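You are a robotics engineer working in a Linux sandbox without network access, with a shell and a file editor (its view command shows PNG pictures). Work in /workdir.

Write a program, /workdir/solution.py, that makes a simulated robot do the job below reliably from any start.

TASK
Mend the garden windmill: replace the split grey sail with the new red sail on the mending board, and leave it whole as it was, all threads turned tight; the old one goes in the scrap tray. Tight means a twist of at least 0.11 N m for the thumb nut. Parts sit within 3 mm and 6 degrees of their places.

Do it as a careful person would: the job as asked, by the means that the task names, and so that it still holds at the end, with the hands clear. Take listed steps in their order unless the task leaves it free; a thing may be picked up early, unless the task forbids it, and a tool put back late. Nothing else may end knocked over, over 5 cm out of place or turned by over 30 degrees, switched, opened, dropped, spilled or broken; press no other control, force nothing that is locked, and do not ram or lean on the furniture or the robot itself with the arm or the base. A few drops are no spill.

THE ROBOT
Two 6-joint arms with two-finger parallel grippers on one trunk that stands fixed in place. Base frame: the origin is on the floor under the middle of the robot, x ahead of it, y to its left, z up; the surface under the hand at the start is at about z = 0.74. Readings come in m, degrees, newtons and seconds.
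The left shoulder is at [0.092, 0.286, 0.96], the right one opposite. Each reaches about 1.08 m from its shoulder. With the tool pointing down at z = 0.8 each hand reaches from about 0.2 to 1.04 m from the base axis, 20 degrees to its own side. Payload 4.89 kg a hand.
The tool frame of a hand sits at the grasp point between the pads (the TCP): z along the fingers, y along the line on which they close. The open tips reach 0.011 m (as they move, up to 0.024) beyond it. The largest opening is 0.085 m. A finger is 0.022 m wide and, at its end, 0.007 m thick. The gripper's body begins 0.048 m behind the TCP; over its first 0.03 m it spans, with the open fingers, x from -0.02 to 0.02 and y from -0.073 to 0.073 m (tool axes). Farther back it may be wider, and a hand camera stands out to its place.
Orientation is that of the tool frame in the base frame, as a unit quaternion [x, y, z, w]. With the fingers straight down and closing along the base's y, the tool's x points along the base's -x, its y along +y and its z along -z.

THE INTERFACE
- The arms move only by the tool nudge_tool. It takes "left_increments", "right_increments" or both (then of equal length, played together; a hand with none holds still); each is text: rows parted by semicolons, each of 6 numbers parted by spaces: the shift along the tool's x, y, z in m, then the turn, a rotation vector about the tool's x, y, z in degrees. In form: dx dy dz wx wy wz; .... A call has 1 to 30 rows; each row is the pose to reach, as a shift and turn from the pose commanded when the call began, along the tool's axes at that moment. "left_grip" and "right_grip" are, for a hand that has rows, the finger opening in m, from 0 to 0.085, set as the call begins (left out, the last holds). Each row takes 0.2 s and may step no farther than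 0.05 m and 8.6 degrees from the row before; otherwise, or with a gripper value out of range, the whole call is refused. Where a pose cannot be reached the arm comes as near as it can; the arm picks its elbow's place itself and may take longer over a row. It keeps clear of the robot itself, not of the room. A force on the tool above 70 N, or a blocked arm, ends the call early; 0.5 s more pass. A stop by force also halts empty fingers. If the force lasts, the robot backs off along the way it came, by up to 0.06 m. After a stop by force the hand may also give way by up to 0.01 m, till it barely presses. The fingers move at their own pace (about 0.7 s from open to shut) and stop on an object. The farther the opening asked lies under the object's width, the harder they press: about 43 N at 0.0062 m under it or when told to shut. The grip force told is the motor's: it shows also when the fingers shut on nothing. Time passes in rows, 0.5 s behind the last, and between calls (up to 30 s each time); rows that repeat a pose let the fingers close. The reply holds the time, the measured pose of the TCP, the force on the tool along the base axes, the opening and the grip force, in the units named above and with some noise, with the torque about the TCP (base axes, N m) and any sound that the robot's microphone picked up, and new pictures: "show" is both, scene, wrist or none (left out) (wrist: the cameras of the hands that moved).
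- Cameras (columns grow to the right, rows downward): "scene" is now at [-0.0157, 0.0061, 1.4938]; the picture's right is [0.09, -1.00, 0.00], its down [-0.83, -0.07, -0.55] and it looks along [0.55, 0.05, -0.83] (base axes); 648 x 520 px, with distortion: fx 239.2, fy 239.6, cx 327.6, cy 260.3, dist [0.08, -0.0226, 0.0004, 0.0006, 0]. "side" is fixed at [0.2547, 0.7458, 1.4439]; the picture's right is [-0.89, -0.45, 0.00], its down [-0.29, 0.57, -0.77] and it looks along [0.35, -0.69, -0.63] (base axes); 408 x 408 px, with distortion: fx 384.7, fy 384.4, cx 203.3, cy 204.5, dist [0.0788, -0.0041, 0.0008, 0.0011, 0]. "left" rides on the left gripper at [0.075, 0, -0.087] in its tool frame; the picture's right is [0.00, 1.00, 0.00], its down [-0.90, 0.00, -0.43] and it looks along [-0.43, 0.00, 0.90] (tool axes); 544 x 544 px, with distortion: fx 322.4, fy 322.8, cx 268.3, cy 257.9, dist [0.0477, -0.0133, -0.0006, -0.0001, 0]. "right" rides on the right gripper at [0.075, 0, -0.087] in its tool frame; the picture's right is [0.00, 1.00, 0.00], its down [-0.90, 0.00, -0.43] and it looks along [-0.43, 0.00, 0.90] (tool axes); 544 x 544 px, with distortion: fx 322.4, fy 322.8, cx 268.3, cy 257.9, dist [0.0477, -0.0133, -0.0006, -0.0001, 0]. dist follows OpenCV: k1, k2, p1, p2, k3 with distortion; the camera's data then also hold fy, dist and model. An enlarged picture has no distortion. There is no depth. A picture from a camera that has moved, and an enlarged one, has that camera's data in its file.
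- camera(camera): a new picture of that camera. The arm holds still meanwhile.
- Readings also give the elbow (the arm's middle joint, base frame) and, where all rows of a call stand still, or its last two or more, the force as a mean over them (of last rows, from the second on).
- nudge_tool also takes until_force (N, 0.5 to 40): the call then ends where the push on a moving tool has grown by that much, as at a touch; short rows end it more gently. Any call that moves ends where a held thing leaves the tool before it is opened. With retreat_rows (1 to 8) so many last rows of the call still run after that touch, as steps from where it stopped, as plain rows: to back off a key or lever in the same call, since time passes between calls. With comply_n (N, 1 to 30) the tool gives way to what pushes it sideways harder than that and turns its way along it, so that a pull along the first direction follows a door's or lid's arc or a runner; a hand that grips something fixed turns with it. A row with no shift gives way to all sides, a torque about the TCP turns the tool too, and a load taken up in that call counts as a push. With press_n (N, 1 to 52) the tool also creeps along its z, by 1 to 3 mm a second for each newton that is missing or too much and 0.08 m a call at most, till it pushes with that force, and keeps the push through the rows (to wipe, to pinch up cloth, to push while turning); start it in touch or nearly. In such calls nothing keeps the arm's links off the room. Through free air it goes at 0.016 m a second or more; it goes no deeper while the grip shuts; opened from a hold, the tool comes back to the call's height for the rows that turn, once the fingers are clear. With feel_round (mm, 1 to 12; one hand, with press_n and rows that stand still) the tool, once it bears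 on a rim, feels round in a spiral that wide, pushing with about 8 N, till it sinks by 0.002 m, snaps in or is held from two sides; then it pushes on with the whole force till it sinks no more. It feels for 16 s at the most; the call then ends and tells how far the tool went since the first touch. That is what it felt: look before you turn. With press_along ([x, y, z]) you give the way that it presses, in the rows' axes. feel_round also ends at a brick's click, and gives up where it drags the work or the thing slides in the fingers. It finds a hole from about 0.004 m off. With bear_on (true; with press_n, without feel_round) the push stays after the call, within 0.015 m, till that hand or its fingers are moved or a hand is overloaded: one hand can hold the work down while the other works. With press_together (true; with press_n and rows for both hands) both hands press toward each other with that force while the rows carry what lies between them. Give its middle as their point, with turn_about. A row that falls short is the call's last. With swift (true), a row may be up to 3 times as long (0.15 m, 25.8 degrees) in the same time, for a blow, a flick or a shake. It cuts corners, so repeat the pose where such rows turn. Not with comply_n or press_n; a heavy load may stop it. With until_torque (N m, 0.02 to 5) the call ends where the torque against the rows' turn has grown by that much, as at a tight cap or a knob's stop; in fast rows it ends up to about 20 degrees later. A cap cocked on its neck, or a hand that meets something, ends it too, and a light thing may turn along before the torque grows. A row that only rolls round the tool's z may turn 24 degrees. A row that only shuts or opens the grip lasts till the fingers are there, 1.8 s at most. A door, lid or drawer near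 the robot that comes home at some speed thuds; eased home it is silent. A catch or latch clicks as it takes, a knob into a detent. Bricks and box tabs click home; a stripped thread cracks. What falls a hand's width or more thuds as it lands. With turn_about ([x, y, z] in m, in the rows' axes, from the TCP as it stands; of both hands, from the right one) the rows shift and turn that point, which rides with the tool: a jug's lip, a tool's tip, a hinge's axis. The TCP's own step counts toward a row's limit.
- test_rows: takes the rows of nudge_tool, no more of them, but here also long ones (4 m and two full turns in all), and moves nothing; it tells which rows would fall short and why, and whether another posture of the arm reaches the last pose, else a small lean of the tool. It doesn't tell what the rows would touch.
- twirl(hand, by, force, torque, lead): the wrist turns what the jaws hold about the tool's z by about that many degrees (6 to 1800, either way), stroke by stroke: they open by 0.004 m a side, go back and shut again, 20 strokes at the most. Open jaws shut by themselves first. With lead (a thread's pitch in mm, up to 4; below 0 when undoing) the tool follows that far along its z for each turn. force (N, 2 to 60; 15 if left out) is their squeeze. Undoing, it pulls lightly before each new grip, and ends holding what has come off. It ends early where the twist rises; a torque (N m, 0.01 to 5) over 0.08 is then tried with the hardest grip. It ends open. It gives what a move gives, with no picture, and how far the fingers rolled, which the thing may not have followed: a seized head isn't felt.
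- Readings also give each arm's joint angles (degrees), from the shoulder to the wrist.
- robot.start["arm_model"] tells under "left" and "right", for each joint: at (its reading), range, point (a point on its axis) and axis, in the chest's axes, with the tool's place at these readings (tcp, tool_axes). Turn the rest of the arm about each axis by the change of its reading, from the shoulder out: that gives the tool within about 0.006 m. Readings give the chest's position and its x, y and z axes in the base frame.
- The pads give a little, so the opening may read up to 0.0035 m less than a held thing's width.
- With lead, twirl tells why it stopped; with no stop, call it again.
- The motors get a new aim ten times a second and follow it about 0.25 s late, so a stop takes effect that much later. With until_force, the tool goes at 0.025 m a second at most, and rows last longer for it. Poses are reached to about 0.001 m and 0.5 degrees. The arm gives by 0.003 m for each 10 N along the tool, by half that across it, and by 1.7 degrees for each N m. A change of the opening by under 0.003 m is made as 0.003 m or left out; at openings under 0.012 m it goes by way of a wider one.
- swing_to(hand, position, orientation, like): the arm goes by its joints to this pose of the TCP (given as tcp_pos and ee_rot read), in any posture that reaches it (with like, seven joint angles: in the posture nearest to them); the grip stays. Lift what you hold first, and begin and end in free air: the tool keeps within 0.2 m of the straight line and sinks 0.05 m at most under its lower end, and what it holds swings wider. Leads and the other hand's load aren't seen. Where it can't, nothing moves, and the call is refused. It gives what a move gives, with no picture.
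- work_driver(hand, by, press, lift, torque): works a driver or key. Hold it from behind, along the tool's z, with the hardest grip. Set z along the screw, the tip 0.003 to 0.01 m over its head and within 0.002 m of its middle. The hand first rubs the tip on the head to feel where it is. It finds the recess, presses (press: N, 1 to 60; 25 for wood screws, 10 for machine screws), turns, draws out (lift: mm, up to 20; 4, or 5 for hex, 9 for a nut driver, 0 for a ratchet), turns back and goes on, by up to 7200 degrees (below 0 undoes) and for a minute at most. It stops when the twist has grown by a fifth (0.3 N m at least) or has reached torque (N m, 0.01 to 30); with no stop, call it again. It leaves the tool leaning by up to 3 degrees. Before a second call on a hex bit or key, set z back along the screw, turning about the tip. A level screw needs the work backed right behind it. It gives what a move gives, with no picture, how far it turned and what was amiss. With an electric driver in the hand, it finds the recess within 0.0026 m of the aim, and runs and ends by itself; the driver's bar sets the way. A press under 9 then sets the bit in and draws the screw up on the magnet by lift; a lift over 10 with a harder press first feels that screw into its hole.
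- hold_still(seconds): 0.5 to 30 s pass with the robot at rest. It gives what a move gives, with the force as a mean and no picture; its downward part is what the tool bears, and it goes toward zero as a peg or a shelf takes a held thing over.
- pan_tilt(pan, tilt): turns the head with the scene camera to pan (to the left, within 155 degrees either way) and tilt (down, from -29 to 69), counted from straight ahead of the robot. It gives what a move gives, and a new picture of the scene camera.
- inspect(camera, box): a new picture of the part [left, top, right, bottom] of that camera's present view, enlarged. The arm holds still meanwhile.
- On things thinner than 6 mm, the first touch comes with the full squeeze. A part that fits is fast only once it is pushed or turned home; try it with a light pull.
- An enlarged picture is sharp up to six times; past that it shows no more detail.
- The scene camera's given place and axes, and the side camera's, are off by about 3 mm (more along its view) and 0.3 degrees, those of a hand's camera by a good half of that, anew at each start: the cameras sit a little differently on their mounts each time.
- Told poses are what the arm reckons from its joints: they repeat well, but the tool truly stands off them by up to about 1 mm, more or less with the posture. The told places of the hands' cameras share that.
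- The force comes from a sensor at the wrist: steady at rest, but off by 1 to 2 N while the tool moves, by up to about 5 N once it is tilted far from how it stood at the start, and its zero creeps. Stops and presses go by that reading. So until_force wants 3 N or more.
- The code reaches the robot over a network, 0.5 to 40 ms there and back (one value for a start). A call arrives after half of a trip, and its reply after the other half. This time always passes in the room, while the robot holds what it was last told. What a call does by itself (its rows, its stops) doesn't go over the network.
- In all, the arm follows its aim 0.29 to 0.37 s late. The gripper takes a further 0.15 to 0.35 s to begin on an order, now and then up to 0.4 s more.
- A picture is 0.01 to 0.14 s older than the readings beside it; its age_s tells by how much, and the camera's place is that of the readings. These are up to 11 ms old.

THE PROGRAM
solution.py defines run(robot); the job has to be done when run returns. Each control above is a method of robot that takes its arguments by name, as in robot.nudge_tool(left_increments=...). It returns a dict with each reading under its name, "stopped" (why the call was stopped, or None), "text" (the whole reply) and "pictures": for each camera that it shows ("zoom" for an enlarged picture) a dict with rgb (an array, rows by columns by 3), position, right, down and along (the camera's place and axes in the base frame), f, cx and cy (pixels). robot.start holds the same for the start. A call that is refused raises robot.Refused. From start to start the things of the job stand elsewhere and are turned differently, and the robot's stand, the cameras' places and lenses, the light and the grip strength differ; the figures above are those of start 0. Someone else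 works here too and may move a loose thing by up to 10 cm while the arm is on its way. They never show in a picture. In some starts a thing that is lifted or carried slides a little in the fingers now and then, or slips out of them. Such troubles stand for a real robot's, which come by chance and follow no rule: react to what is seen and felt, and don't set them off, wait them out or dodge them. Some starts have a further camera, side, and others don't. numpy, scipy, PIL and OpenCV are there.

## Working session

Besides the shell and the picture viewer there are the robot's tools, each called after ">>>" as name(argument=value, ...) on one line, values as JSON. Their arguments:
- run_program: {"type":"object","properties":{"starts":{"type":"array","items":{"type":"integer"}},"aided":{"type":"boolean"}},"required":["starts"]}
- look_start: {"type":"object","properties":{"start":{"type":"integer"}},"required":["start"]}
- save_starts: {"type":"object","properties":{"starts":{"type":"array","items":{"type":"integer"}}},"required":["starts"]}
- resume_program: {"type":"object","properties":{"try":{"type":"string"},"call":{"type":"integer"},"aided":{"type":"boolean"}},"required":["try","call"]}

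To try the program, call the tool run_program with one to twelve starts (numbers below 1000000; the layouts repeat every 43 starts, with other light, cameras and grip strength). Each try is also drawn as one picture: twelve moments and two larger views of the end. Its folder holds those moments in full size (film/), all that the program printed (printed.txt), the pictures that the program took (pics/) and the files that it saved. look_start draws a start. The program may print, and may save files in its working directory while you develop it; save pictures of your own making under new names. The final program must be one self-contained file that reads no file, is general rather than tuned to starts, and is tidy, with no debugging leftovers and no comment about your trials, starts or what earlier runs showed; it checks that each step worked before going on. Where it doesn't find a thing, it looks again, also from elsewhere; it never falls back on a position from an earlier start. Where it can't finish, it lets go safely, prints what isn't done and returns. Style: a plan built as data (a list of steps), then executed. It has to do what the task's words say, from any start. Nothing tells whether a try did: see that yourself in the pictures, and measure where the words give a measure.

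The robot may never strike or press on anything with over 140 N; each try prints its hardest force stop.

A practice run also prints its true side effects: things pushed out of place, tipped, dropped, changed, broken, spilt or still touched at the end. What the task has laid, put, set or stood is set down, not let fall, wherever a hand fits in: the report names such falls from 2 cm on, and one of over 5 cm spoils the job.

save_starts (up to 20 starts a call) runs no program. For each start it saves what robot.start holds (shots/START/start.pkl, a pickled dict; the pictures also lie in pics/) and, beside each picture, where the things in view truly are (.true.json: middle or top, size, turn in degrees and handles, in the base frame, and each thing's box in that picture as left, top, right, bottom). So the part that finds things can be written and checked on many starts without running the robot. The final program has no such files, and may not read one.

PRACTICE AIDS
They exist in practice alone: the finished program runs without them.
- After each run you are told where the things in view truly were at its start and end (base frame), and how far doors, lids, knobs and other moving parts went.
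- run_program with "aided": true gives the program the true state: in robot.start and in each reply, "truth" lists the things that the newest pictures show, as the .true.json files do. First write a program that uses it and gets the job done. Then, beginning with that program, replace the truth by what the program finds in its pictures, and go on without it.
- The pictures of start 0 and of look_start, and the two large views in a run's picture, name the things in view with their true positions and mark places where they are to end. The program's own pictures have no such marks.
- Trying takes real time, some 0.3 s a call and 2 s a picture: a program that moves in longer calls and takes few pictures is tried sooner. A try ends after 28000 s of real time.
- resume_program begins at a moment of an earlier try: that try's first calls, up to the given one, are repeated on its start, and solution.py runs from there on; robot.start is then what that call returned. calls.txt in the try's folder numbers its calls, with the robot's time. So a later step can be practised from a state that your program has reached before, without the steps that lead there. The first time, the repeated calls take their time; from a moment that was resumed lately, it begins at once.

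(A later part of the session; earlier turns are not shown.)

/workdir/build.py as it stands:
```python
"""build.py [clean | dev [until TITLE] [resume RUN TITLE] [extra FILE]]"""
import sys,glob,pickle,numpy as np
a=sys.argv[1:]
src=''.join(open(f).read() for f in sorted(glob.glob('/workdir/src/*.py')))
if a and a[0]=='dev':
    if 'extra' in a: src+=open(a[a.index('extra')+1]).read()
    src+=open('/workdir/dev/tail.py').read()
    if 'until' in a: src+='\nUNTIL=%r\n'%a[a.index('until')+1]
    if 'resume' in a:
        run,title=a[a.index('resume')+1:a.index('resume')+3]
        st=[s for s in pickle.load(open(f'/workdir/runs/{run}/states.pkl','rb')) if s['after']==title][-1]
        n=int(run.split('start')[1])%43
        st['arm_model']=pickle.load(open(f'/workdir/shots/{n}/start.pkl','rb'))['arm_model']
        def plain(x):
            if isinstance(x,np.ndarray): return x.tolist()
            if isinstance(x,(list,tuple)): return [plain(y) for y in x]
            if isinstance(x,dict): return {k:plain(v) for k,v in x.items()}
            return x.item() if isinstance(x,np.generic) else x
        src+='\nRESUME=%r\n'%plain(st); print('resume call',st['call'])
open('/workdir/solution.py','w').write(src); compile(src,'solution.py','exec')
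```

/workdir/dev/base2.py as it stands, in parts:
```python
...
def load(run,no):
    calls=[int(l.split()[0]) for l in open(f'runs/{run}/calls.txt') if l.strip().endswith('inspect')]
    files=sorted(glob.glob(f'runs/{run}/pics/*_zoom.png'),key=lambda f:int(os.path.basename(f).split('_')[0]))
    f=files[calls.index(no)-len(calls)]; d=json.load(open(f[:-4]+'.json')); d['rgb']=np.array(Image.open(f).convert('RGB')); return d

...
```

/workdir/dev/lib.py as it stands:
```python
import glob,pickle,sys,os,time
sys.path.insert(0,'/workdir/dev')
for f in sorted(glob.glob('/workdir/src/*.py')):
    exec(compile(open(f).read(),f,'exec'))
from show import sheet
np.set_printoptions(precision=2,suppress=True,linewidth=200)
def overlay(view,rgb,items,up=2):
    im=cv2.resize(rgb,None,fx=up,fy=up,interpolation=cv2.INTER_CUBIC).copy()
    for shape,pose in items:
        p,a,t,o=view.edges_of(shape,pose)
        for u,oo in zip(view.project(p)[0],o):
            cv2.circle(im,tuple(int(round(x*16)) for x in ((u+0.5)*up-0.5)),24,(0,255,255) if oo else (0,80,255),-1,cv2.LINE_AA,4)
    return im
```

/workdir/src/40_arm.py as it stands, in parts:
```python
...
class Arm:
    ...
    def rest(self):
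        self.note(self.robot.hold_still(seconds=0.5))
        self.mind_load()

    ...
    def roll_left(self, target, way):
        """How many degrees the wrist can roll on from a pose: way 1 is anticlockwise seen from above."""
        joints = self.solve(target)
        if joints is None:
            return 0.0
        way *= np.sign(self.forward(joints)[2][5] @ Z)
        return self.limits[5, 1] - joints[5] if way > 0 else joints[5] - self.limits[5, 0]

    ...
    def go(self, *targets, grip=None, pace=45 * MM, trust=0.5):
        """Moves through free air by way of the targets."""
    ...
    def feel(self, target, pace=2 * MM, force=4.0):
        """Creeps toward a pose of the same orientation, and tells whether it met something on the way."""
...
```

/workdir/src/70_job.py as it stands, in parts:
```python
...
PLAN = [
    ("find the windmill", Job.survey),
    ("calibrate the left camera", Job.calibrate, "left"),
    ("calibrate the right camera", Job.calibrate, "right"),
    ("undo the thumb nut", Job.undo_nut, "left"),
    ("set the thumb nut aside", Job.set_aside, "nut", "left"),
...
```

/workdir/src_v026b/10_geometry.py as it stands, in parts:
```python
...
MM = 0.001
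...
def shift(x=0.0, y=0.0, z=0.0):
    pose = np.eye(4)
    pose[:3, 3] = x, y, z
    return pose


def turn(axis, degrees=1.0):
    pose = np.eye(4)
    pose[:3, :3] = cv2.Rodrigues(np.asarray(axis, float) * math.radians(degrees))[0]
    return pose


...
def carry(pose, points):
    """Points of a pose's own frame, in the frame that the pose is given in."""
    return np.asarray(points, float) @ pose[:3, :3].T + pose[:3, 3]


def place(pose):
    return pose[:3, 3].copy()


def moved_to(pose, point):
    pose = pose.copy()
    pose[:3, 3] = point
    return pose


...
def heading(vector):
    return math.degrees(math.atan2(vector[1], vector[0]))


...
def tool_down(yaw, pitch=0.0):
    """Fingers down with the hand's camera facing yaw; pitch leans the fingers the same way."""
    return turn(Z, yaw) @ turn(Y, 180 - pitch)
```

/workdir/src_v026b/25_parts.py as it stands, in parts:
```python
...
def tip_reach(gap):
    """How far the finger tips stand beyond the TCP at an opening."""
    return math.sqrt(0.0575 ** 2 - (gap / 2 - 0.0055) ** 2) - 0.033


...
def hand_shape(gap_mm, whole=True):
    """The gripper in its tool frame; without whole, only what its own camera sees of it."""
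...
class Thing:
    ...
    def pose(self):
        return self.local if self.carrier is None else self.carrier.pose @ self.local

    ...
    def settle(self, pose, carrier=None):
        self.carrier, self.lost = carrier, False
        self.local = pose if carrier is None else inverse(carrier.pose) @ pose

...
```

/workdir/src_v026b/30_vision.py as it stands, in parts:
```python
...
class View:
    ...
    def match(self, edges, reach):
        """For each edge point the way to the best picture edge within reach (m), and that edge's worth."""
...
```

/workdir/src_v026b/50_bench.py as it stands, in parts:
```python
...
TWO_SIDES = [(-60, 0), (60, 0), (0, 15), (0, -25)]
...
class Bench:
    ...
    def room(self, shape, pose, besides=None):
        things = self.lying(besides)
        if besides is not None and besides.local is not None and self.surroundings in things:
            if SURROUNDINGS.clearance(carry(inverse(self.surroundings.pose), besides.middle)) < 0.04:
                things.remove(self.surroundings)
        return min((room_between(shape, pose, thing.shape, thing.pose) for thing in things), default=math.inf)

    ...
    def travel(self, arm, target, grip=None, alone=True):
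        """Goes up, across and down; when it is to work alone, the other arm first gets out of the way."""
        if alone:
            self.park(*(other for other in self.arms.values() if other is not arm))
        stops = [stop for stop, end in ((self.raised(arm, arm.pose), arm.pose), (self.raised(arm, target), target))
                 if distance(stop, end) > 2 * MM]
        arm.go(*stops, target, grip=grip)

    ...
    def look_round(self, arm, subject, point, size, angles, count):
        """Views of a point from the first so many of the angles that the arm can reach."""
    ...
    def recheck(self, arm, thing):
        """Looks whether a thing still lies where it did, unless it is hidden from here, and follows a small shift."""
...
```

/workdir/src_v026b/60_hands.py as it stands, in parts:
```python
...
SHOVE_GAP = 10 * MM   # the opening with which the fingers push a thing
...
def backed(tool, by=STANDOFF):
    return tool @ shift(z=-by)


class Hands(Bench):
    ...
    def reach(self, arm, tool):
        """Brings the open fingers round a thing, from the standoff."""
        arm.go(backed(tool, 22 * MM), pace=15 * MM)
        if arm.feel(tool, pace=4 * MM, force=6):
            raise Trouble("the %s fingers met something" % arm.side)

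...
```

View /workdir/pics/m.png

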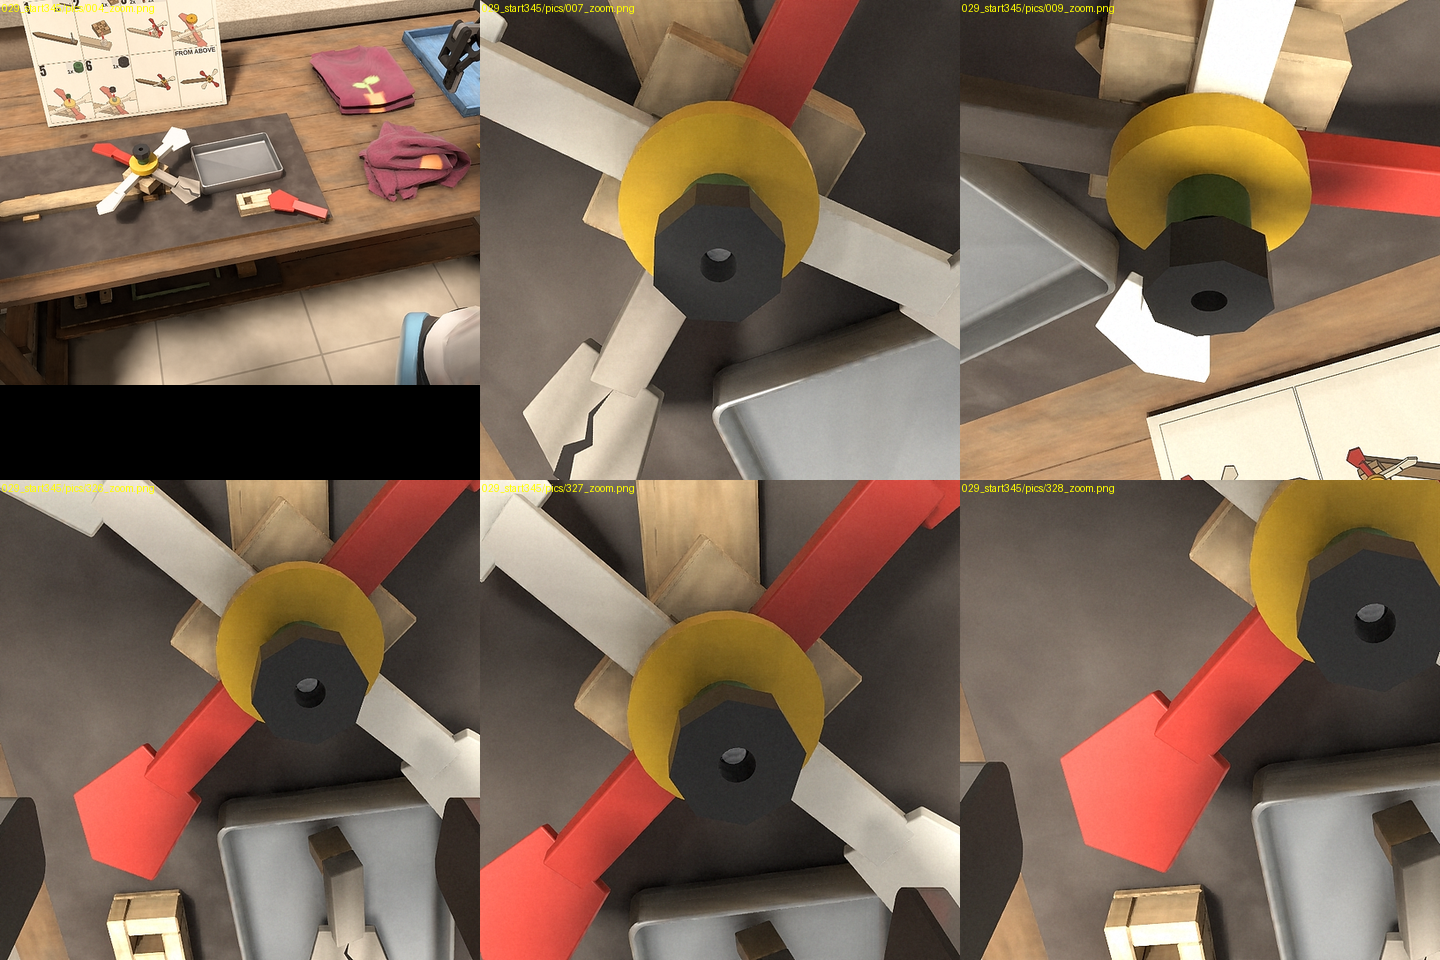

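```bash
cd /workdir && cat > dev/t20.py <<'E'
import re,glob,numpy as np
np.set_printoptions(precision=1,suppress=True,linewidth=220)
for f in sorted(glob.glob('runs/01[678]*/log.txt')+glob.glob('runs/02*/log.txt')):
    step=None; seq=[]
    for l in open(f):
        if l.startswith('STEP'): step=l[5:].split(' call')[0]
        m=re.match(r'\s+SET windmill <- (\w+) \[(.*?)\] \[(.*?)\]',l)
        if m and m.group(1)!='find_windmill': seq.append((step,np.array(m.group(2).split(),float),float(m.group(3).split()[0])))
    if not seq or 'whole' not in seq[-1][0]: continue
    p0,y0=seq[0][1],seq[0][2]
    pick=lambda key:[s for s in seq if key in s[0]]
    out=[]
    for key,i in (('green bead aside',0),('scrap',0),('fit the new',0),('fit the new',-1),('disc back',-1),('start the',0),('nut tight',0),('whole',-1)):
        s=pick(key)
        out.append('%5.1f %4.1f %4.1f'%(*(s[i][1]-p0)[:2],s[i][2]-y0) if s else ' '*15)
    print(f[5:-8].ljust(13),' |'.join(out))
E
echo "              undone          |disc off        |old out         |new in          |disc on         |bead on         |started         |tight"; python3 dev/t20.py
```

```text
              undone          |disc off        |old out         |new in          |disc on         |bead on         |started         |tight
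017_start47    -0.5  0.1 -0.1 | -0.9  0.0 -0.1 | -0.9  0.7 -0.6 | -0.7  0.0 -1.8 | -0.6  0.4 -0.5 | -0.1 -0.2  0.1 |  0.9  0.3 -0.1 |  0.9  0.2 -0.3
017_start49     0.0  0.2  0.3 |  0.2 -0.6 -0.7 |  0.8 -0.3 -1.2 |  0.5 -0.6 -1.0 |  0.7 -0.3 -1.1 |  0.4  2.1 -0.6 | -0.6  2.1 -0.3 | -0.8  2.2 -0.8
017_start64    -0.2  0.2  0.2 | -0.8 -0.5  1.0 | -0.3  0.1  0.3 | -0.5 -0.2 -0.1 |  0.7  1.7  6.5 |  0.3  1.7  6.8 | -0.2  1.9  6.8 | -0.8  1.7  6.8
017_start69    -0.6 -0.1  0.2 | -0.9 -0.5  0.0 | -0.6  0.1 -0.3 | -0.8 -0.2 -0.5 | -0.4  0.1  0.5 | -0.2  0.1 -0.2 |  0.8  0.0  0.2 |  1.0 -0.5  0.4
017_start76    -0.2  0.6  0.2 |  0.3 -0.4 -1.4 |  0.7  0.2 -1.7 |  0.9 -0.2 -2.0 |  0.4  0.0 -1.6 |  0.6  0.3 -1.0 |  0.6  0.1 -1.9 |  0.4  0.6 -1.8
017_start79     0.1 -0.0 -0.2 |  0.3  0.3  0.0 | -0.6  1.1 -0.3 | -0.4 -0.1 -1.9 | -0.4 -0.2 -1.2 |  0.3  0.6 -0.9 | -0.1  0.3 -0.9 | -0.2  0.7 -0.7
017_start80     0.1  0.2  0.6 |  0.0 -0.1 -0.2 |  0.7  0.1 -0.8 |  0.3  0.6 -0.3 |  1.0  0.8 -0.6 |  1.4  0.6 -1.0 |  1.0 -0.1  1.4 |  0.8 -0.2  0.0
017_start81    -0.2 -0.3  0.6 | -0.1 -0.4  0.3 |  0.3 -0.6  0.2 | -0.2 -0.5  1.7 |  0.5  0.0  0.9 |  0.1  0.2  1.8 |  0.1 -0.6  0.8 |  0.0 -0.7  0.3
017_start84     0.0  0.7  0.1 | -0.3  0.5 -0.5 | -0.8  1.4 -0.9 | -0.8  0.9 -2.8 | -0.7  1.4 -1.1 | -0.3  1.2  0.3 |  1.0  1.1 -0.8 |  0.8  0.8 -0.8
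018_start103    0.1 -0.1  0.2 |  0.1 -0.4  0.1 |  0.1  0.8 -0.3 |  0.2 -0.2 -1.1 |  0.3 -0.0  0.1 |  0.1  0.8  0.1 | -0.9  1.6  0.0 | -0.9  1.6 -0.1
018_start104    0.2  0.4  0.3 |  0.1 -0.1 -0.4 |  1.2  0.0  0.1 |  0.1  0.0  1.4 |  0.8  1.0  0.4 |  0.2  1.8  0.1 |  0.1  1.9  0.9 | -0.2  1.6  1.4
018_start106   -0.3 -0.8  0.2 | -0.4 -0.8  0.5 | -0.1 -0.4  0.8 | -0.4 -0.7  1.6 |  0.1 -0.8  1.0 | -0.1 -1.2  0.7 | -0.2 -1.3  0.6 | -0.5 -1.1  0.5
018_start110    0.8 -0.1  0.3 |  0.6 -0.4  0.0 |  0.5  0.2  0.3 |  0.4 -0.3 -0.1 |  0.4  0.1  0.6 |  1.0  0.2  0.1 |  1.4  0.5  0.4 |  1.5  1.7 -0.6
018_start113   -0.3 -0.1  0.3 | -0.9 -0.6  0.7 |  0.0 -0.3 -0.3 |  0.3 -0.0  1.1 |  0.7 -0.9  0.0 |  0.1 -0.6  0.9 | -0.2 -0.2  1.1 | -0.5 -0.0  1.0
018_start126   -0.3  0.2  0.7 | -0.2  0.2  0.5 | -0.2  0.6  1.0 | -0.1  1.0  1.3 | -0.3  0.4  1.3 |  0.2  0.6  0.8 |  0.4  0.5  1.8 |  0.1 -0.2 -0.2
018_start50    -0.3 -0.3  0.2 | -0.1 -0.6 -0.3 |  0.5 -0.2 -0.2 |  0.1 -0.1  0.8 |  0.5 -0.5  0.1 |  0.9 -0.5  0.5 |  1.0 -0.8 -0.2 |  1.2 -0.8 -0.1
018_start91    -0.8 -0.6  0.6 | -0.5 -0.7 -0.4 | -0.4 -0.6 -1.5 | -0.6 -1.1 -1.8 | -1.0 -0.3 -1.1 |  0.0 -1.1 -1.4 |  0.7 -0.9 -1.5 |  0.8 -1.1 -0.8
018_start96     0.2 -0.0 -0.1 | -0.1  0.1 -0.4 | -0.0  0.1 -1.0 | -0.2  0.0 -2.0 |  0.5  0.9 -1.0 |  0.6  1.4 -1.4 |  0.8  2.5 -1.0 |  0.6  3.3 -1.3
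018_start98    -0.2  0.7  0.4 | -0.5 -0.0  0.1 |  0.1  0.5  0.1 | -0.2  0.4  0.3 |  0.0  0.5  0.2 |  0.2  0.8  0.3 | -0.2  0.8  0.2 |  0.2  0.7  0.3
021_start100    0.0 -0.7  0.0 |  0.2 -0.5  0.0 |  0.6 -0.0 -0.2 |  0.5 -0.4  0.2 |  0.8 -0.4  0.4 |  0.7 -0.5  0.1 |  0.8 -0.8 -1.1 |  0.8 -1.1  0.8
021_start101    0.2  0.1  0.6 |  0.3 -0.6 -0.8 |  1.4 -1.2 -0.2 |  0.6 -1.2  1.0 |  1.4 -1.5  0.1 |  1.0 -0.3 -0.3 |  1.1 -0.3  0.8 |  1.4  0.1  0.7
021_start84    -0.4  0.2  0.3 | -0.2  0.1 -0.5 | -0.2  1.0 -1.5 | -0.1  0.4 -3.5 | -0.2  1.2 -1.9 |  0.4  0.8 -1.2 |  0.8  1.6 -1.2 |  1.3  2.1 -3.1
021_start94    -0.8  0.1  0.2 | -0.7 -0.3  0.4 |  0.1 -0.5  0.4 | -0.8 -0.3  1.3 |  0.5  2.0 -2.4 | -0.1  2.7 -3.3 | -0.4  2.9 -3.6 | -0.6  2.2 -3.3
021_start97    -0.0 -0.5  0.4 |  0.5 -0.2  0.6 |  0.4 -0.2  0.3 | -0.1 -0.4  0.9 | -0.1 -0.3  0.8 |  0.8  0.8  0.1 |  0.5  1.1 -0.2 |  0.3  1.1  0.3
023_start92     0.0 -0.2  0.2 |  0.1 -0.2 -0.3 |  0.6  0.3 -0.1 |  1.1  0.6  0.9 |  1.5  0.8  0.2 |  0.1  1.1  0.9 | -0.6  1.8  0.8 | -0.7  1.7 -1.0
024_start105   -0.2 -0.3  0.2 | -0.1  0.4  0.7 |  0.3 -0.0  0.5 | -0.2  0.4  1.9 |  1.4  1.4  1.0 |  1.9  2.5  0.8 |  1.4  2.4  0.1 |  0.8  2.6  0.1
024_start88    -0.2  0.3  0.5 | -0.2  0.4  0.1 |  0.0  0.5 -0.2 | -0.2  0.1 -1.2 | -0.6  0.2 -1.0 |  0.1  0.9 -1.3 | -0.8  0.8 -1.9 | -0.8  0.4 -1.5
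024_start89    -0.1 -0.2  0.6 | -0.3 -1.0 -0.9 |  0.6 -0.2 -1.4 |  1.0 -0.1 -1.6 |  0.8  0.6 -1.2 |  0.8  0.9 -1.6 |  1.2  0.9 -1.0 |  1.2  0.6 -1.3
024_start96     0.0  0.1  0.1 |  0.2 -0.4  0.4 | -0.2 -0.0 -0.7 | -0.1 -0.2 -0.9 | -0.2  0.4 -1.1 |  0.5  0.0 -0.4 |  0.7  0.7 -0.5 |  0.9  1.7 -1.6
024_start98     0.2 -0.2  0.3 | -0.1 -0.9  0.5 |  0.3 -0.3  0.1 | -0.1 -0.5  0.1 |  0.6 -0.3  0.0 |  0.0 -0.5 -0.4 | -0.0  0.2 -0.2 | -0.3  0.4 -0.9
```

```bash
cd /workdir && cat > dev/x_spin.py <<'E'

def _truth(job, arm, tag):
    job.recheck(arm, job.hub)
    rep = job.robot.camera(camera="scene")
    for t in _S["truth"]:
        if any(k in t["name"] for k in ("hub", "stake", "sail", "nut", "disc")) and "split" not in t["name"] and t["centre"][2] > 0.79:
            print(tag, t["name"], np.round(np.array(t["centre"]) * 1e3, 1).tolist(), t["yaw"])
    print(tag, "seen", place(job.hub.pose) * 1e3, heading(job.hub.pose[:3, 0]))

def x_spin(job):
    arm = job.arms["left"]; hub = job.hub
    def look(tag):
        job.look_round(arm, hub, carry(hub.pose, 0.02 * Z), 0.15, TWO_SIDES, 1); _truth(job, arm, tag)
    look("before")
    for length, r in ((4, 52), (12, 52), (-16, 52)):
        way = np.sign(length)
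        point = carry(hub.pose, (r * MM, -way * (9 + 11 + 2) * MM, 3 * MM))
        best = max((moved_to(tool_down(heading(hub.pose[:3, 1]) + yaw), point + tip_reach(SHOVE_GAP) * Z) for yaw in (0, 180)), key=lambda T: min(arm.roll_left(T, 1), arm.roll_left(T, -1)))
        print("room", job.room(hand_shape(10), best))
        job.travel(arm, backed(best), SHOVE_GAP); job.reach(arm, best); arm.rest(); f0 = arm.force.copy()
        met = arm.feel(shift(*(length + 2 * way) * MM * hub.pose[:3, 1]) @ arm.aim, pace=1 * MM, force=4)
        arm.rest(); print("pushed", length, met, arm.force - f0, (place(arm.pose) - place(best)) * 1e3)
        arm.go(shift(*-way * 3 * MM * hub.pose[:3, 1]) @ arm.aim, backed(arm.aim), pace=12 * MM)
        try: look("after %d" % length)
        except Trouble as e:
            print(e); hub.settle(hub.pose @ turn(Z, length)); 
            try: look("again")
            except Trouble as e: print(e); return
PLAN[[e[0] for e in PLAN].index("turn the thumb nut tight") + 1:] = [("x", x_spin)]
TRIES = 1
E
python3 build.py dev resume 021_start94 "turn the thumb nut tight" extra dev/x_spin.py; python3 -c "
import json;print(json.load(open('shots/8/pics/000_scene.true.json'))['things'][:2])"
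```

```text
resume call 331
[{'name': 'windmill hub', 'centre': [0.66, 0.12, 0.8], 'size': [0.064, 0.064, 0.024], 'yaw': -45.0, 'tilt': 0, 'foot_top_z': [0.788, 0.812], 'box': [286, 239, 312, 256]}, {'name': 'white sail', 'centre': [0.71, 0.069, 0.81], 'size': [0.118, 0.048, 0.036], 'yaw': -45.0, 'tilt': 3, 'foot_top_z': [0.79, 0.831], 'box': [305, 220, 327, 239]}]
```

>>> resume_program(try="021_start94", call=331, aided=true)

```text
start 94: the program ran to its end; ended at 695 s after 8 calls; force stops 0; side effects: none; picture: runs/030_start94/film.png
truly, at the start (base frame, m): windmill hub middle [0.66, 0.12, 0.8], turned -45.0 degrees; white sail middle [0.71, 0.069, 0.81], turned -45.0 degrees; red sail middle [0.71, 0.17, 0.81], turned 45.0 degrees; white sail middle [0.61, 0.17, 0.81], turned 135.0 degrees; red sail middle [0.499, 0.039, 0.752], turned -90.0 degrees; yellow face disc middle [0.66, 0.12, 0.831], turned -90.0 degrees; green spacer bead middle [0.66, 0.12, 0.844], turned -90.0 degrees; thumb nut middle [0.66, 0.12, 0.86], turned -90.0 degrees; split grey sail middle [0.61, 0.069, 0.81], turned -135.0 degrees; scrap tray inside top [0.712, -0.016, 0.756], turned -23.0 degrees; windmill stake middle [0.66, 0.265, 0.806], turned -90.0 degrees; scrap tray middle [0.712, -0.016, 0.766], turned -23.0 degrees; mending board middle [0.67, 0.12, 0.758], turned -90.0 degrees
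truly, at the end (base frame, m): windmill hub middle [0.659, 0.122, 0.8], turned -48.0 degrees; white sail middle [0.706, 0.069, 0.811], turned -48.0 degrees; red sail middle [0.712, 0.17, 0.81], turned 42.0 degrees; white sail middle [0.612, 0.176, 0.81], turned 131.0 degrees; red sail middle [0.606, 0.075, 0.81], turned -138.0 degrees; yellow face disc middle [0.659, 0.122, 0.831], turned -120.0 degrees; green spacer bead middle [0.659, 0.122, 0.844], turned -116.0 degrees; thumb nut middle [0.659, 0.122, 0.86], turned -132.0 degrees; split grey sail middle [0.711, -0.016, 0.765], turned 157.0 degrees; scrap tray inside top [0.712, -0.016, 0.756], turned -23.0 degrees; purple t-shirt middle [0.615, -0.426, 0.766], its own corners (two of the hem, then the upper outer ends) [[0.527, -0.379, 0.742], [0.643, -0.497, 0.742], [0.662, -0.475, 0.756], [0.593, -0.352, 0.741]], the middle of its top edge [0.722, -0.491, 0.748], 20% lying open; yellow duster middle [0.603, -0.715, 0.757], its own corners [[0.62, -0.717, 0.741], [0.581, -0.818, 0.747], [0.624, -0.767, 0.782], [0.643, -0.609, 0.741]], 29% lying open
x: ufunc 'multiply' did not contain a loop with signature matching types (dtype('<U5'), dtype('float64')) -> None
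Not done: x
```

```bash
cd /workdir && tail -22 runs/030_start94/log.txt | cut -c1-220
```

```text
                ~~~~^^^^^^^^^
  File "solution.py", line 1779, in x_spin
    look("before")
    ~~~~^^^^^^^^^^
  File "solution.py", line 1778, in look
    job.look_round(arm, hub, carry(hub.pose, 0.02 * Z), 0.15, TWO_SIDES, 1); _truth(job, arm, tag)
                                                                             ~~~~~~^^^^^^^^^^^^^^^
  File "solution.py", line 1769, in _truth
    rep = job.robot.camera(camera="scene")
  File "solution.py", line 1816, in call
    opt = {a.replace(side + "_", ""): np.round(b, 4).tolist() for a, b in k.items() if not a.endswith("increments")}
                                      ~~~~~~~~^^^^^^
    return _wrapfunc(a, 'round', decimals=decimals, out=out)
    return _wrapit(obj, method, *args, **kwds)
    result = getattr(arr, method)(*args, **kwds)
numpy._core._exceptions._UFuncNoLoopError: ufunc 'multiply' did not contain a loop with signature matching types (dtype('<U5'), dtype('float64')) -> None

  #339 t695 nudge l r14  p [ 469.8  550.6 1078.8] f [-0.2 -0.6 -0.8] mz 0.01 g 85.1 j6 -36.1  
END clock 695.0 real 585
```

```bash
cd /workdir && sed -i 's/rep = job.robot.camera(camera="scene")/_S["truth"] = job.robot.r.camera(camera=arm.side)["truth"]/' dev/x_spin.py && python3 build.py dev resume 021_start94 "turn the thumb nut tight" extra dev/x_spin.py
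```

```text
resume call 331
```

>>> resume_program(try="021_start94", call=331, aided=true)

```text
start 94: the program ran to its end; ended at 733 s after 33 calls; force stops 0; side effects: none; picture: runs/031_start94/film.png
truly, at the start (base frame, m): windmill hub middle [0.66, 0.12, 0.8], turned -45.0 degrees; white sail middle [0.71, 0.069, 0.81], turned -45.0 degrees; red sail middle [0.71, 0.17, 0.81], turned 45.0 degrees; white sail middle [0.61, 0.17, 0.81], turned 135.0 degrees; red sail middle [0.499, 0.039, 0.752], turned -90.0 degrees; yellow face disc middle [0.66, 0.12, 0.831], turned -90.0 degrees; green spacer bead middle [0.66, 0.12, 0.844], turned -90.0 degrees; thumb nut middle [0.66, 0.12, 0.86], turned -90.0 degrees; split grey sail middle [0.61, 0.069, 0.81], turned -135.0 degrees; scrap tray inside top [0.712, -0.016, 0.756], turned -23.0 degrees; windmill stake middle [0.66, 0.265, 0.806], turned -90.0 degrees; scrap tray middle [0.712, -0.016, 0.766], turned -23.0 degrees; mending board middle [0.67, 0.12, 0.758], turned -90.0 degrees
truly, at the end (base frame, m): windmill hub middle [0.661, 0.123, 0.8], turned -32.0 degrees; white sail middle [0.721, 0.085, 0.81], turned -32.0 degrees; red sail middle [0.698, 0.183, 0.81], turned 58.0 degrees; white sail middle [0.6, 0.161, 0.81], turned 148.0 degrees; red sail middle [0.623, 0.062, 0.81], turned -122.0 degrees; yellow face disc middle [0.66, 0.123, 0.831], turned -103.0 degrees; green spacer bead middle [0.66, 0.123, 0.844], turned -99.0 degrees; thumb nut middle [0.66, 0.123, 0.86], turned -132.0 degrees; split grey sail middle [0.711, -0.016, 0.765], turned 157.0 degrees; scrap tray inside top [0.712, -0.016, 0.756], turned -23.0 degrees; purple t-shirt middle [0.615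, -0.426, 0.766], its own corners (two of the hem, then the upper outer ends) [[0.527, -0.379, 0.742], [0.643, -0.497, 0.742], [0.662, -0.475, 0.756], [0.593, -0.352, 0.741]], the middle of its top edge [0.722, -0.491, 0.748], 20% lying open; yellow duster middle [0.603, -0.715, 0.757], its own corners [[0.62, -0.717, 0.741], [0.581, -0.818, 0.747], [0.624, -0.767, 0.782], [0.643, -0.609, 0.741]], 29% lying open
before windmill hub [659.0, 122.0, 800.0] -48.0
before white sail [706.0, 69.0, 811.0] -48.0
before red sail [712.0, 170.0, 810.0] 42.0
before white sail [612.0, 176.0, 810.0] 131.0
before red sail [606.0, 75.0, 810.0] -138.0
before yellow face disc [659.0, 122.0, 831.0] -120.0
before thumb nut [659.0, 122.0, 860.0] -132.0
before windmill stake [660.0, 267.0, 806.0] -90.0
before seen [659.47 122.12 811.77] -138.51907190528027
room -0.001864811248141699
pushed 4 False [-0.66 -0.01 -0.35] [ 3.76 -4.35  0.33]
after 4 windmill hub [659.0, 122.0, 800.0] -45.0
after 4 white sail [710.0, 72.0, 811.0] -45.0
after 4 red sail [709.0, 173.0, 810.0] 45.0
after 4 white sail [609.0, 172.0, 810.0] 135.0
after 4 red sail [609.0, 71.0, 810.0] -135.0
after 4 yellow face disc [659.0, 122.0, 831.0] -116.0
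after 4 thumb nut [659.0, 122.0, 860.0] -132.0
after 4 windmill stake [660.0, 267.0, 806.0] -90.0
after 4 seen [659.46 121.96 811.77] -134.79518328959563
room -0.001864810045283681
pushed 12 False [-0.51  0.18  0.41] [ 9.79 -9.86  0.23]
after 12 windmill hub [660.0, 122.0, 800.0] -32.0
after 12 white sail [720.0, 84.0, 811.0] -32.0
after 12 red sail [698.0, 182.0, 810.0] 58.0
after 12 white sail [600.0, 160.0, 810.0] 148.0
after 12 red sail [622.0, 61.0, 810.0] -122.0
after 12 yellow face disc [660.0, 122.0, 831.0] -103.0
after 12 thumb nut [660.0, 123.0, 860.0] -132.0
after 12 windmill stake [660.0, 268.0, 806.0] -90.0
after 12 seen [660.09 122.48 811.77] -138.7253089627234
room -0.001846244977051631
x: the left fingers met something
Not done: x
```

```bash
cd /workdir && cp solution_v029.py solution.py; sed -n 1,400p src/30_vision.py; sed -n 100,190p src/25_parts.py
```

```text
# ---------------------------------------------------------------- finding shapes in pictures

def camera_pose(picture):
    return frame([picture["right"], picture["down"], picture["along"]], picture["position"])


def in_sight(eye, points, screens):
    """Which points lie behind none of the screens, which are shapes with their poses."""
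    free = np.ones(len(points), bool)
    for shape, pose in screens:
        start, ends = carry(inverse(pose), eye), carry(inverse(pose), points)
        for solid in shape.solids:
            free &= solid.crossing(start, ends) >= 1
    return free


class View:
    """An enlarged (so undistorted) picture, with the known things that may hide parts of it."""

    def __init__(self, picture, pose, screens=()):
        self.pose, self.screens = pose, list(screens)
        self.f, self.centre = picture["f"], np.array([picture["cx"], picture["cy"]])
        rgb = picture["rgb"].astype(np.float32)
        self.extent = np.array(rgb.shape[1::-1]) - 1
        self.levels = [np.log(cv2.GaussianBlur(rgb, (0, 0), blur) + 12) for blur in (1.0, 2.0, 4.0)]
        red, green, blue = np.moveaxis(self.levels[0], 2, 0)
        self.tints = np.array([tint(red - green, green - blue, green) for tint in TINTS.values()])

    def project(self, points):
        """Pixels of points, and the pixels per metre there."""
        local = carry(inverse(self.pose), points)
        scale = self.f / np.maximum(local[..., 2:], 0.01)
        return local[..., :2] * scale + self.centre, scale

    def shows(self, points):
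        """Which points lie in the picture and behind no screen."""
        pixels = self.project(points)[0]
        inside = np.all((pixels > 3) & (pixels < self.extent - 3), axis=1)
        return inside & in_sight(place(self.pose), points, self.screens)

    def share_shown(self, shape, pose):
        return float(np.mean(self.shows(carry(pose, shape.points[::4]))))

    def tint_at(self, tints, pixels):
        spot = np.clip(np.rint(pixels), 0, self.extent).astype(int)
        return self.tints[tints, spot[..., 1], spot[..., 0]]

    def edges_of(self, shape, pose):
        """The shape's visible edge points in the room, with their outward normals, tints and outline flags."""
        points, across, tints, outline = shape.seen_from(carry(inverse(pose), place(self.pose)))
        points, across = carry(pose, points), across @ pose[:3, :3].T
        shown = self.shows(points)
        return points[shown], across[shown], tints[shown], outline[shown]

    def contrast(self, pixels, normals, half):
        """The change of colour across pixels (rows of places), over half pixels to either side."""
        image = self.levels[int(half > 2) + int(half > 4)]
        along = 1.5 * half * normals[..., ::-1] * (1, -1)
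        change = 0
        for side, aside in itertools.product((1, -1), (1, 0, -1)):
            spot = (pixels + side * half * normals + aside * along).astype(np.float32)
            change = change + side * cv2.remap(image, spot, None, cv2.INTER_LINEAR, borderMode=cv2.BORDER_REPLICATE)
        return np.linalg.norm(change, axis=-1) / 3

    def likeness(self, pixels, normals, tints, outline, half):
        """How well the colours on both sides of pixels suit edges of these tints."""
        inner = self.tint_at(tints, pixels - half * normals)
        outer = self.tint_at(tints, pixels + half * normals)
        return np.where(outline, inner * (1 - np.where(VIVID[tints], 0.9, 0.3) * outer), 0.6 * np.maximum(inner, outer))

    def edge_map(self, tint, outline, direction, stride):
        """At every stride-th pixel, the worth of the best edge nearby that faces one of sixteen directions."""
        pixels = np.dstack(np.meshgrid(*(np.arange(0.0, size, stride) for size in self.extent)))
        normal = np.array([math.cos(direction * math.pi / 8), math.sin(direction * math.pi / 8)])
        half = max(1.2, 0.7 * stride)
        across, along = (self.contrast(pixels, way, half) for way in (normal, normal[::-1] * (1, -1)))
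        contrast = np.maximum(across - along, 0)
        worth = contrast / (contrast + 0.1) * self.likeness(pixels, normal, tint, outline, half + 1.5)
        near = cv2.dilate(worth.astype(np.float32), cv2.getStructuringElement(cv2.MORPH_ELLIPSE, (5, 5)))
        return np.pad(cv2.GaussianBlur(near, (0, 0), 1.0), 1)

    def match(self, edges, reach):
        """For each edge point the way to the best picture edge within reach (m), and that edge's worth."""
        points, across, tints, outline = edges
        pixels, scale = self.project(points)
        normals = across @ self.pose[:3, :2]
        stretch = np.linalg.norm(normals, axis=1)
        normals = (normals / stretch[:, None])[:, None]
        span = max(reach * float(scale.mean()), 3.0)
        offsets = np.linspace(-span, span, 25)
        half = max(1.2, span / 12)
        spots = pixels[:, None] + offsets[:, None] * normals
        contrast = self.contrast(spots, normals, half)
        worth = contrast / (contrast + 0.1) * self.likeness(spots, normals, tints[:, None], outline[:, None], half + 2)
        before, peak, after = contrast[:, :-2], contrast[:, 1:-1], contrast[:, 2:]
        worth = worth[:, 1:-1] * ((peak >= before) & (peak >= after))
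        best = np.arange(len(points)), np.argmax(worth * np.exp(-(offsets[1:-1] / span) ** 2), axis=1)
        fine = 0.5 * (before - after)[best] / np.minimum((before + after - 2 * peak)[best], -1e-6)
        found = offsets[1:-1][best[1]] + np.clip(fine, -1, 1) * span / 12
        return found * stretch / scale[:, 0], worth[best], span / float(scale.mean())


class Camera:
    """A camera with what is learnt of its errors: offset along its own axes, bias along the base's."""

    def __init__(self, robot, name):
        self.robot, self.name, self.lens = robot, name, robot.start["pictures"][name]
        self.offset, self.bias = np.zeros(3), np.zeros(3)

    def enlarge(self, pose, point, size, screens):
        """A view of what lies within size about a point, for the camera at this pose."""
        local = carry(inverse(pose), point)
        extent = np.array(self.lens["rgb"].shape[1::-1])
        half = extent / 2 * np.clip(size * self.lens["f"] / local[2] / extent[1], 0.1, 1.0)
        flat = local[:2] / local[2]
        flat = flat * (1 + self.lens.get("dist", [0])[0] * flat @ flat)
        middle = np.clip(flat * self.lens["f"] + (self.lens["cx"], self.lens["cy"]), half, extent - half)
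        corners = [int(value) for value in (*(middle - half), *(middle + half))]
        picture = self.robot.inspect(camera=self.name, box=corners)["pictures"]["zoom"]
        return View(picture, shift(*self.bias) @ camera_pose(picture) @ shift(*self.offset), screens)


# What a fit leaves as it is, of the shifts along and the turns about the base's x, y and z.
FREE, LEVEL, FLAT = [], [3, 4], [2, 3, 4]


def fit(shape, pose, views, widest, held=FREE, calibrate=False):
    """Draws the shape's edges onto those in the views, searching within widest (mm) and then ever nearer.

    With calibrate, the views' common camera is also shifted on its mount.
    """
    damping = np.diag([1e6 if freedom in held else 0.01 for freedom in range(9)])
    for reach in [*np.geomspace(widest, 0.6, 3 + round(2.2 * math.log(widest))), 0.6]:
        middle = carry(pose, shape.middle)
        rows, gaps, worths, spans = [], [], [], []
        for view in views:
            edges = view.edges_of(shape, pose)
            if len(edges[0]) > 5:
                gap, worth, span = view.match(edges, reach * MM)
                rows.append(np.hstack([edges[1], np.cross(edges[0] - middle, edges[1]) / shape.size,
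                                       -edges[1] @ view.pose[:3, :3] * calibrate]))
                gaps.append(gap), worths.append(worth ** 2), spans.append(np.full(len(gap), span))
        if not rows:
            break
        rows, gaps, worths, spans = (np.concatenate(parts) for parts in (rows, gaps, worths, spans))
        step = np.zeros(9)
        for width in (1.0, 0.5, 0.3, 0.2, 0.2):
            weighted = rows.T * (worths / (1 + ((gaps - rows @ step) / (width * spans)) ** 2) ** 2)
            step = np.linalg.solve(weighted @ rows + damping, weighted @ gaps)
        pose = shift(*step[:3]) @ about(middle, turn(np.degrees(step[3:6] / shape.size))) @ pose
        if calibrate:
            for view in views:
                view.pose = view.pose @ shift(*step[6:])
    return pose


def agreement(shape, pose, views):
    """The share of the shape's edges that the views show where they should be; the worst view counts."""
    shares = []
    for view in views:
        edges = view.edges_of(shape, pose)
        if len(edges[0]) < 20:
            return 0.0
        worth = view.match(edges, max(0.6 * MM, shape.size / 150))[1]
        outline = edges[3]
        shares.append(np.average(ramp(worth / np.where(outline, 1, 0.6), 0.15, 0.4), weights=0.4 + 0.6 * outline))
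    return float(min(shares))


def fit_held(shape, pose, tool, view):
    """The likeliest pose of a shape that may have slid or tipped in the fingers, with its agreement.

    The farther a pose stands out of the former one, the better it has to agree.
    """
    pads, found = carry(tool, 0.018 * Z), []
    for drop, tip in itertools.product((0, 5), (0, 10, -10, 22, -22)):
        slid = fit(shape, shift(z=-drop * MM) @ about(pads, turn(tool[:3, 1], tip)) @ pose, [view], 5)
        share = agreement(shape, slid, [view])
        stray = shape.clearance(carry(inverse(pose) @ slid, shape.corners)).max() / shape.size
        found.append((share - stray, share, slid))
        if share - stray > 0.75:
            break
    return max(found, key=lambda entry: entry[0])[1:]


def scan(kind, shape, view, centre, radius):
    """Rough poses in which a kind of thing may lie on the level of centre within a radius, the best first."""
    slack = max(2.5 * MM, shape.size / 25)
    stride = max(1.0, slack * float(view.project(centre)[1][0]) / 2.5)
    edge_map = functools.lru_cache(maxsize=None)(lambda *sort: view.edge_map(*sort, stride))
    steps = np.arange(-radius, radius, slack)
    moves = np.array([(x, y, 0) for x in steps for y in steps if math.hypot(x, y) < radius])
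    pixels = view.project(centre + moves + shape.middle[2] * Z)[0]
    possible = np.all((pixels > 0) & (pixels < view.extent), axis=1)
    vivid = shape.tints[VIVID[shape.tints]]
    if len(vivid):
        away = cv2.distanceTransform((view.tints[np.bincount(vivid).argmax()] < 0.5).astype(np.uint8), cv2.DIST_L2, 3)
        columns, rows = np.clip(pixels, 0, view.extent).astype(int).T
        possible &= away[rows, columns] < (0.35 * shape.size + 10 * MM) * view.project(centre)[1][0]
    moves, found = moves[possible], []
    for look in kind.looks if len(moves) else ():
        period = kind.period if abs(look[2, 2]) > 0.999 else 360
        for yaw in np.linspace(0, period, math.ceil(math.radians(period) * shape.size / slack / 4), endpoint=False):
            pose = laid(shape, turn(Z, yaw) @ look, centre)
            edges = shape.seen_from(carry(inverse(pose), place(view.pose)))
            chosen = np.linspace(0, len(edges[0]) - 1, 64).astype(int)
            points, across, tints, outline = (column[chosen] for column in edges)
            normals = across @ pose[:3, :3].T @ view.pose[:3, :2]
            directions = np.rint(np.arctan2(normals[:, 1], normals[:, 0]) * 8 / math.pi).astype(int) % 16
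            score = 0
            for point, *sort in zip(carry(pose, points), tints, outline, directions):
                worth = edge_map(*sort)
                cells = np.clip(view.project(point + moves)[0] / stride + 1.5, 0, np.array(worth.shape[::-1]) - 1)
                score = score + worth[cells[:, 1].astype(int), cells[:, 0].astype(int)]
            for _ in range(3):
                best = np.argmax(score)
                found.append((score[best], shift(*moves[best]) @ pose))
                score[np.linalg.norm(moves - moves[best], axis=1) < shape.size / 2] = 0
    return [pose for _, pose in sorted(found, key=lambda entry: -entry[0])]

SAIL_GRIPS = [*grips_across((30, 0, 6), Y, 18, (5, 2)), *grips_across((37, 0, 6), Y, 18, (5.5, 2)),  # the arm's sides
              *(grip for x in (22, 13, 4) for grip in grips_across((x, 0, 6), Y, 18, (4, 2), 1.2 - x / 36)),
              *grips_across((34, 0, 6), Z, 12, (5, 0), 0.6),                                         # its faces
              *grips_across((0, 0, -11), Y, 18, (6, 2)), *grips_across((0, 0, -3), Z, 30, (6, 2)),   # the peg
              *grips_across((84, 0, 6), BLADE_PITCH[:3, 2], 5, (0, -8), 0.6)]                        # the blade

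# Kinds of things. Looks are rough attitudes to search for, and rests those to lay a thing down in, the best first.
# The period is the turn after which a thing looks the same upright.
Kind = namedtuple("Kind", "looks rests period grips")
ROUND = 15
UPRIGHT, ON_SIDE, UPSIDE_DOWN = np.eye(4), turn(X, 90) @ turn(Z, -22.5), turn(X, 180)
SIDES = [ON_SIDE @ turn(Z, spin) for spin in range(0, 360, 45)]
FIXTURE = Kind([UPRIGHT], [], 360, [])
SAIL = Kind([turn(Y, 12 * (abs(roll) < 60)) @ turn(X, roll) for roll in range(-170, 190, 40)],
            [[turn(Y, 7)], [turn(X, -90)], [turn(X, 170)], [turn(X, 90)]], 360, SAIL_GRIPS)
NUT_KIND = Kind([UPRIGHT, ON_SIDE, UPSIDE_DOWN], [[UPRIGHT], SIDES, [UPSIDE_DOWN]], 45,
                ring_grips(10.7, 29.6, (7, 3, -1, -3.5), 45, 17.2))
BEAD_KIND = Kind([UPRIGHT, ON_SIDE], [[UPRIGHT], SIDES], ROUND, ring_grips(7, 22, (4, 1, -2), 30, 14))
DISC_KIND = Kind([UPRIGHT, ON_SIDE], [[UPRIGHT], SIDES], ROUND, ring_grips(6, 54, (3.5, 1, -3), 30, 12))


class Thing:
    """Something on the bench. It lies loose or rides on its carrier, which is the hub or an arm.

    A part of the windmill has a seat, its pose in the hub's frame.
    """

    def __init__(self, name, shape, kind=FIXTURE, seat=None):
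        self.name, self.shape, self.kind, self.seat = name, shape, kind, seat
        self.carrier, self.local = None, None
        self.lost, self.fell = True, False

    @property
    def pose(self):
        return self.local if self.carrier is None else self.carrier.pose @ self.local

    @property
    def middle(self):
        return carry(self.pose, self.shape.middle)

    def settle(self, pose, carrier=None):
        self.carrier, self.lost = carrier, False
        self.local = pose if carrier is None else inverse(carrier.pose) @ pose

    def righted(self, pose):
        """The same pose; a round thing is spun on its axis till one of its grips closes level."""
        if self.kind.period > ROUND:
            return pose
        return pose @ turn(Z, heading(np.cross(Z, pose[:3, 2]) @ pose[:3, :3]) - 22.5)

    def lose(self):
        self.settle(self.pose)
        self.lost = True

    def just_fell(self):
        """Tells once that it slipped from the fingers; it is then set down afresh, even if it fell where it belongs."""
        fell, self.fell = self.fell, False
        return fell
```

```bash
cd /workdir && cat dev/replay.py; sed -n 70,90p dev/base2.py; ls runs/031_start94 runs/031_start94/pics; grep -v "^  #" runs/031_start94/log.txt | cut -c1-200 | head -30
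```

```text
exec(open('dev/base2.py').read())
import re
SH={'thumb nut':NUT,'green bead':BEAD,'yellow disc':DISC,'split grey sail':GREY_SAIL,'new red sail':RED_SAIL}
def samples(run):
    L=open(f'runs/{run}/log.txt').read().split('\n'); cams=pickle.load(open(f'runs/{run}/states.pkl','rb'))[-1]['cams']
    st=pickle.load(open('shots/0/start.pkl','rb')); mount=Arm(R(0),'left').mount
    gap={'l':85,'r':85}; side='l'; no=None; hub=None; last={}
    for l in L:
        m=re.match(r'\s+#\d+ t\d+ \S+ (.) .* g ([\d.]+) j6',l)
        if m: side=m[1]; gap[side]=float(m[2])
        m=re.match(r'\s+agree ([\d.]+) \[(\d+)\]',l)
        if m: no=int(m[2])
        m=re.match(r'\s+SET (.*) <- (\S+) \[([^\]]*)\] \[([^\]]*)\] err (\[[^\]]*\])?',l)
        if m:
            P=np.eye(4); P[:3,:3]=Rotation.from_euler('ZYX',np.array(m[4].split(),float),degrees=True).as_matrix(); mid=np.array(m[3].split(),float)*MM
            if m[1]=='windmill': hub=moved_to(P,mid+0.012*Z)
            if m[1] in SH:
                sh=SH[m[1]]; P[:3,3]=mid-P[:3,:3]@sh.middle
                if m[2] in('recheck','see_held','measure','reach_nut') and m[5]:
                    yield dict(run=run,no=no,name=m[1],fn=m[2],shape=sh,pose=P,err=np.array(m[5][1:-1].split(),float),gap=gap[side],cam=cams[1+(side=='r')],hub=hub,mount=mount)
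def view_of(s):
    pic=load(s['run'],s['no']); eye=camera_pose(pic); tool=shift(*s['cam'][1])@eye@inverse(s['mount'])
    v=View(pic,shift(*s['cam'][1])@eye@shift(*s['cam'][0]),[(hand_shape(round(s['gap']),False),tool),(HUB,s['hub'])]); v.rgb=pic['rgb']; v.tool=tool; return v
        c,l,t.lost=st[t.name+str(i)]; t.local=l; t.carrier=j.hub if c=='windmill' else j.arms.get(c)
    for a in j.arms.values(): a.pose=a.home.copy()
    return j
runs/031_start94:
calls.txt
film
film.png
fit_337_0.jpg
fit_347_0.jpg
fit_357_0.jpg
log.txt
pics
printed.txt
solution.py
states.pkl

runs/031_start94/pics:
382_scene.json
382_scene.png
383_left.json
383_left.png
384_right.json
384_right.png
386_zoom.json
386_zoom.png
387_zoom.json
387_zoom.png
388_left.json
388_left.png
397_zoom.json
397_zoom.png
398_zoom.json
398_zoom.png
399_left.json
399_left.png
409_zoom.json
409_zoom.png
410_zoom.json
410_zoom.png
411_left.json
411_left.png
    SET split grey sail <- __init__ [70.72  0.   -1.54] [0.  2.5 0. ] err  d  
    SET thumb nut <- __init__ [ 0.   0.  47.6] [0. 0. 0.] err  d  
    SET green bead <- __init__ [ 0.  0. 32.] [0. 0. 0.] err  d  
    SET yellow disc <- __init__ [ 0.  0. 19.] [0. 0. 0.] err  d  
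STEP x call 334 clock 0.0 real 3
     agree 0.91 [337] <- recheck
    SET windmill <- recheck [659.47 122.12 799.77] [-138.5   -0.     0. ] err [ 0.47  0.12 -0.23] d [-0.02 -0.57  0.  ] 
     agree 0.88 [347] <- recheck
    SET windmill <- recheck [659.46 121.96 799.77] [-134.8   -0.     0. ] err [ 0.46 -0.04 -0.23] d [-0.02 -0.16 -0.  ] 
     agree 0.65 [357] <- recheck
    SET windmill <- recheck [660.09 122.48 799.77] [-138.7   -0.     0. ] err [ 0.09  0.48 -0.23] d [ 0.63  0.53 -0.  ] 
TROUBLE Trouble('the left fingers met something') 
END clock 732.6 real 44
```

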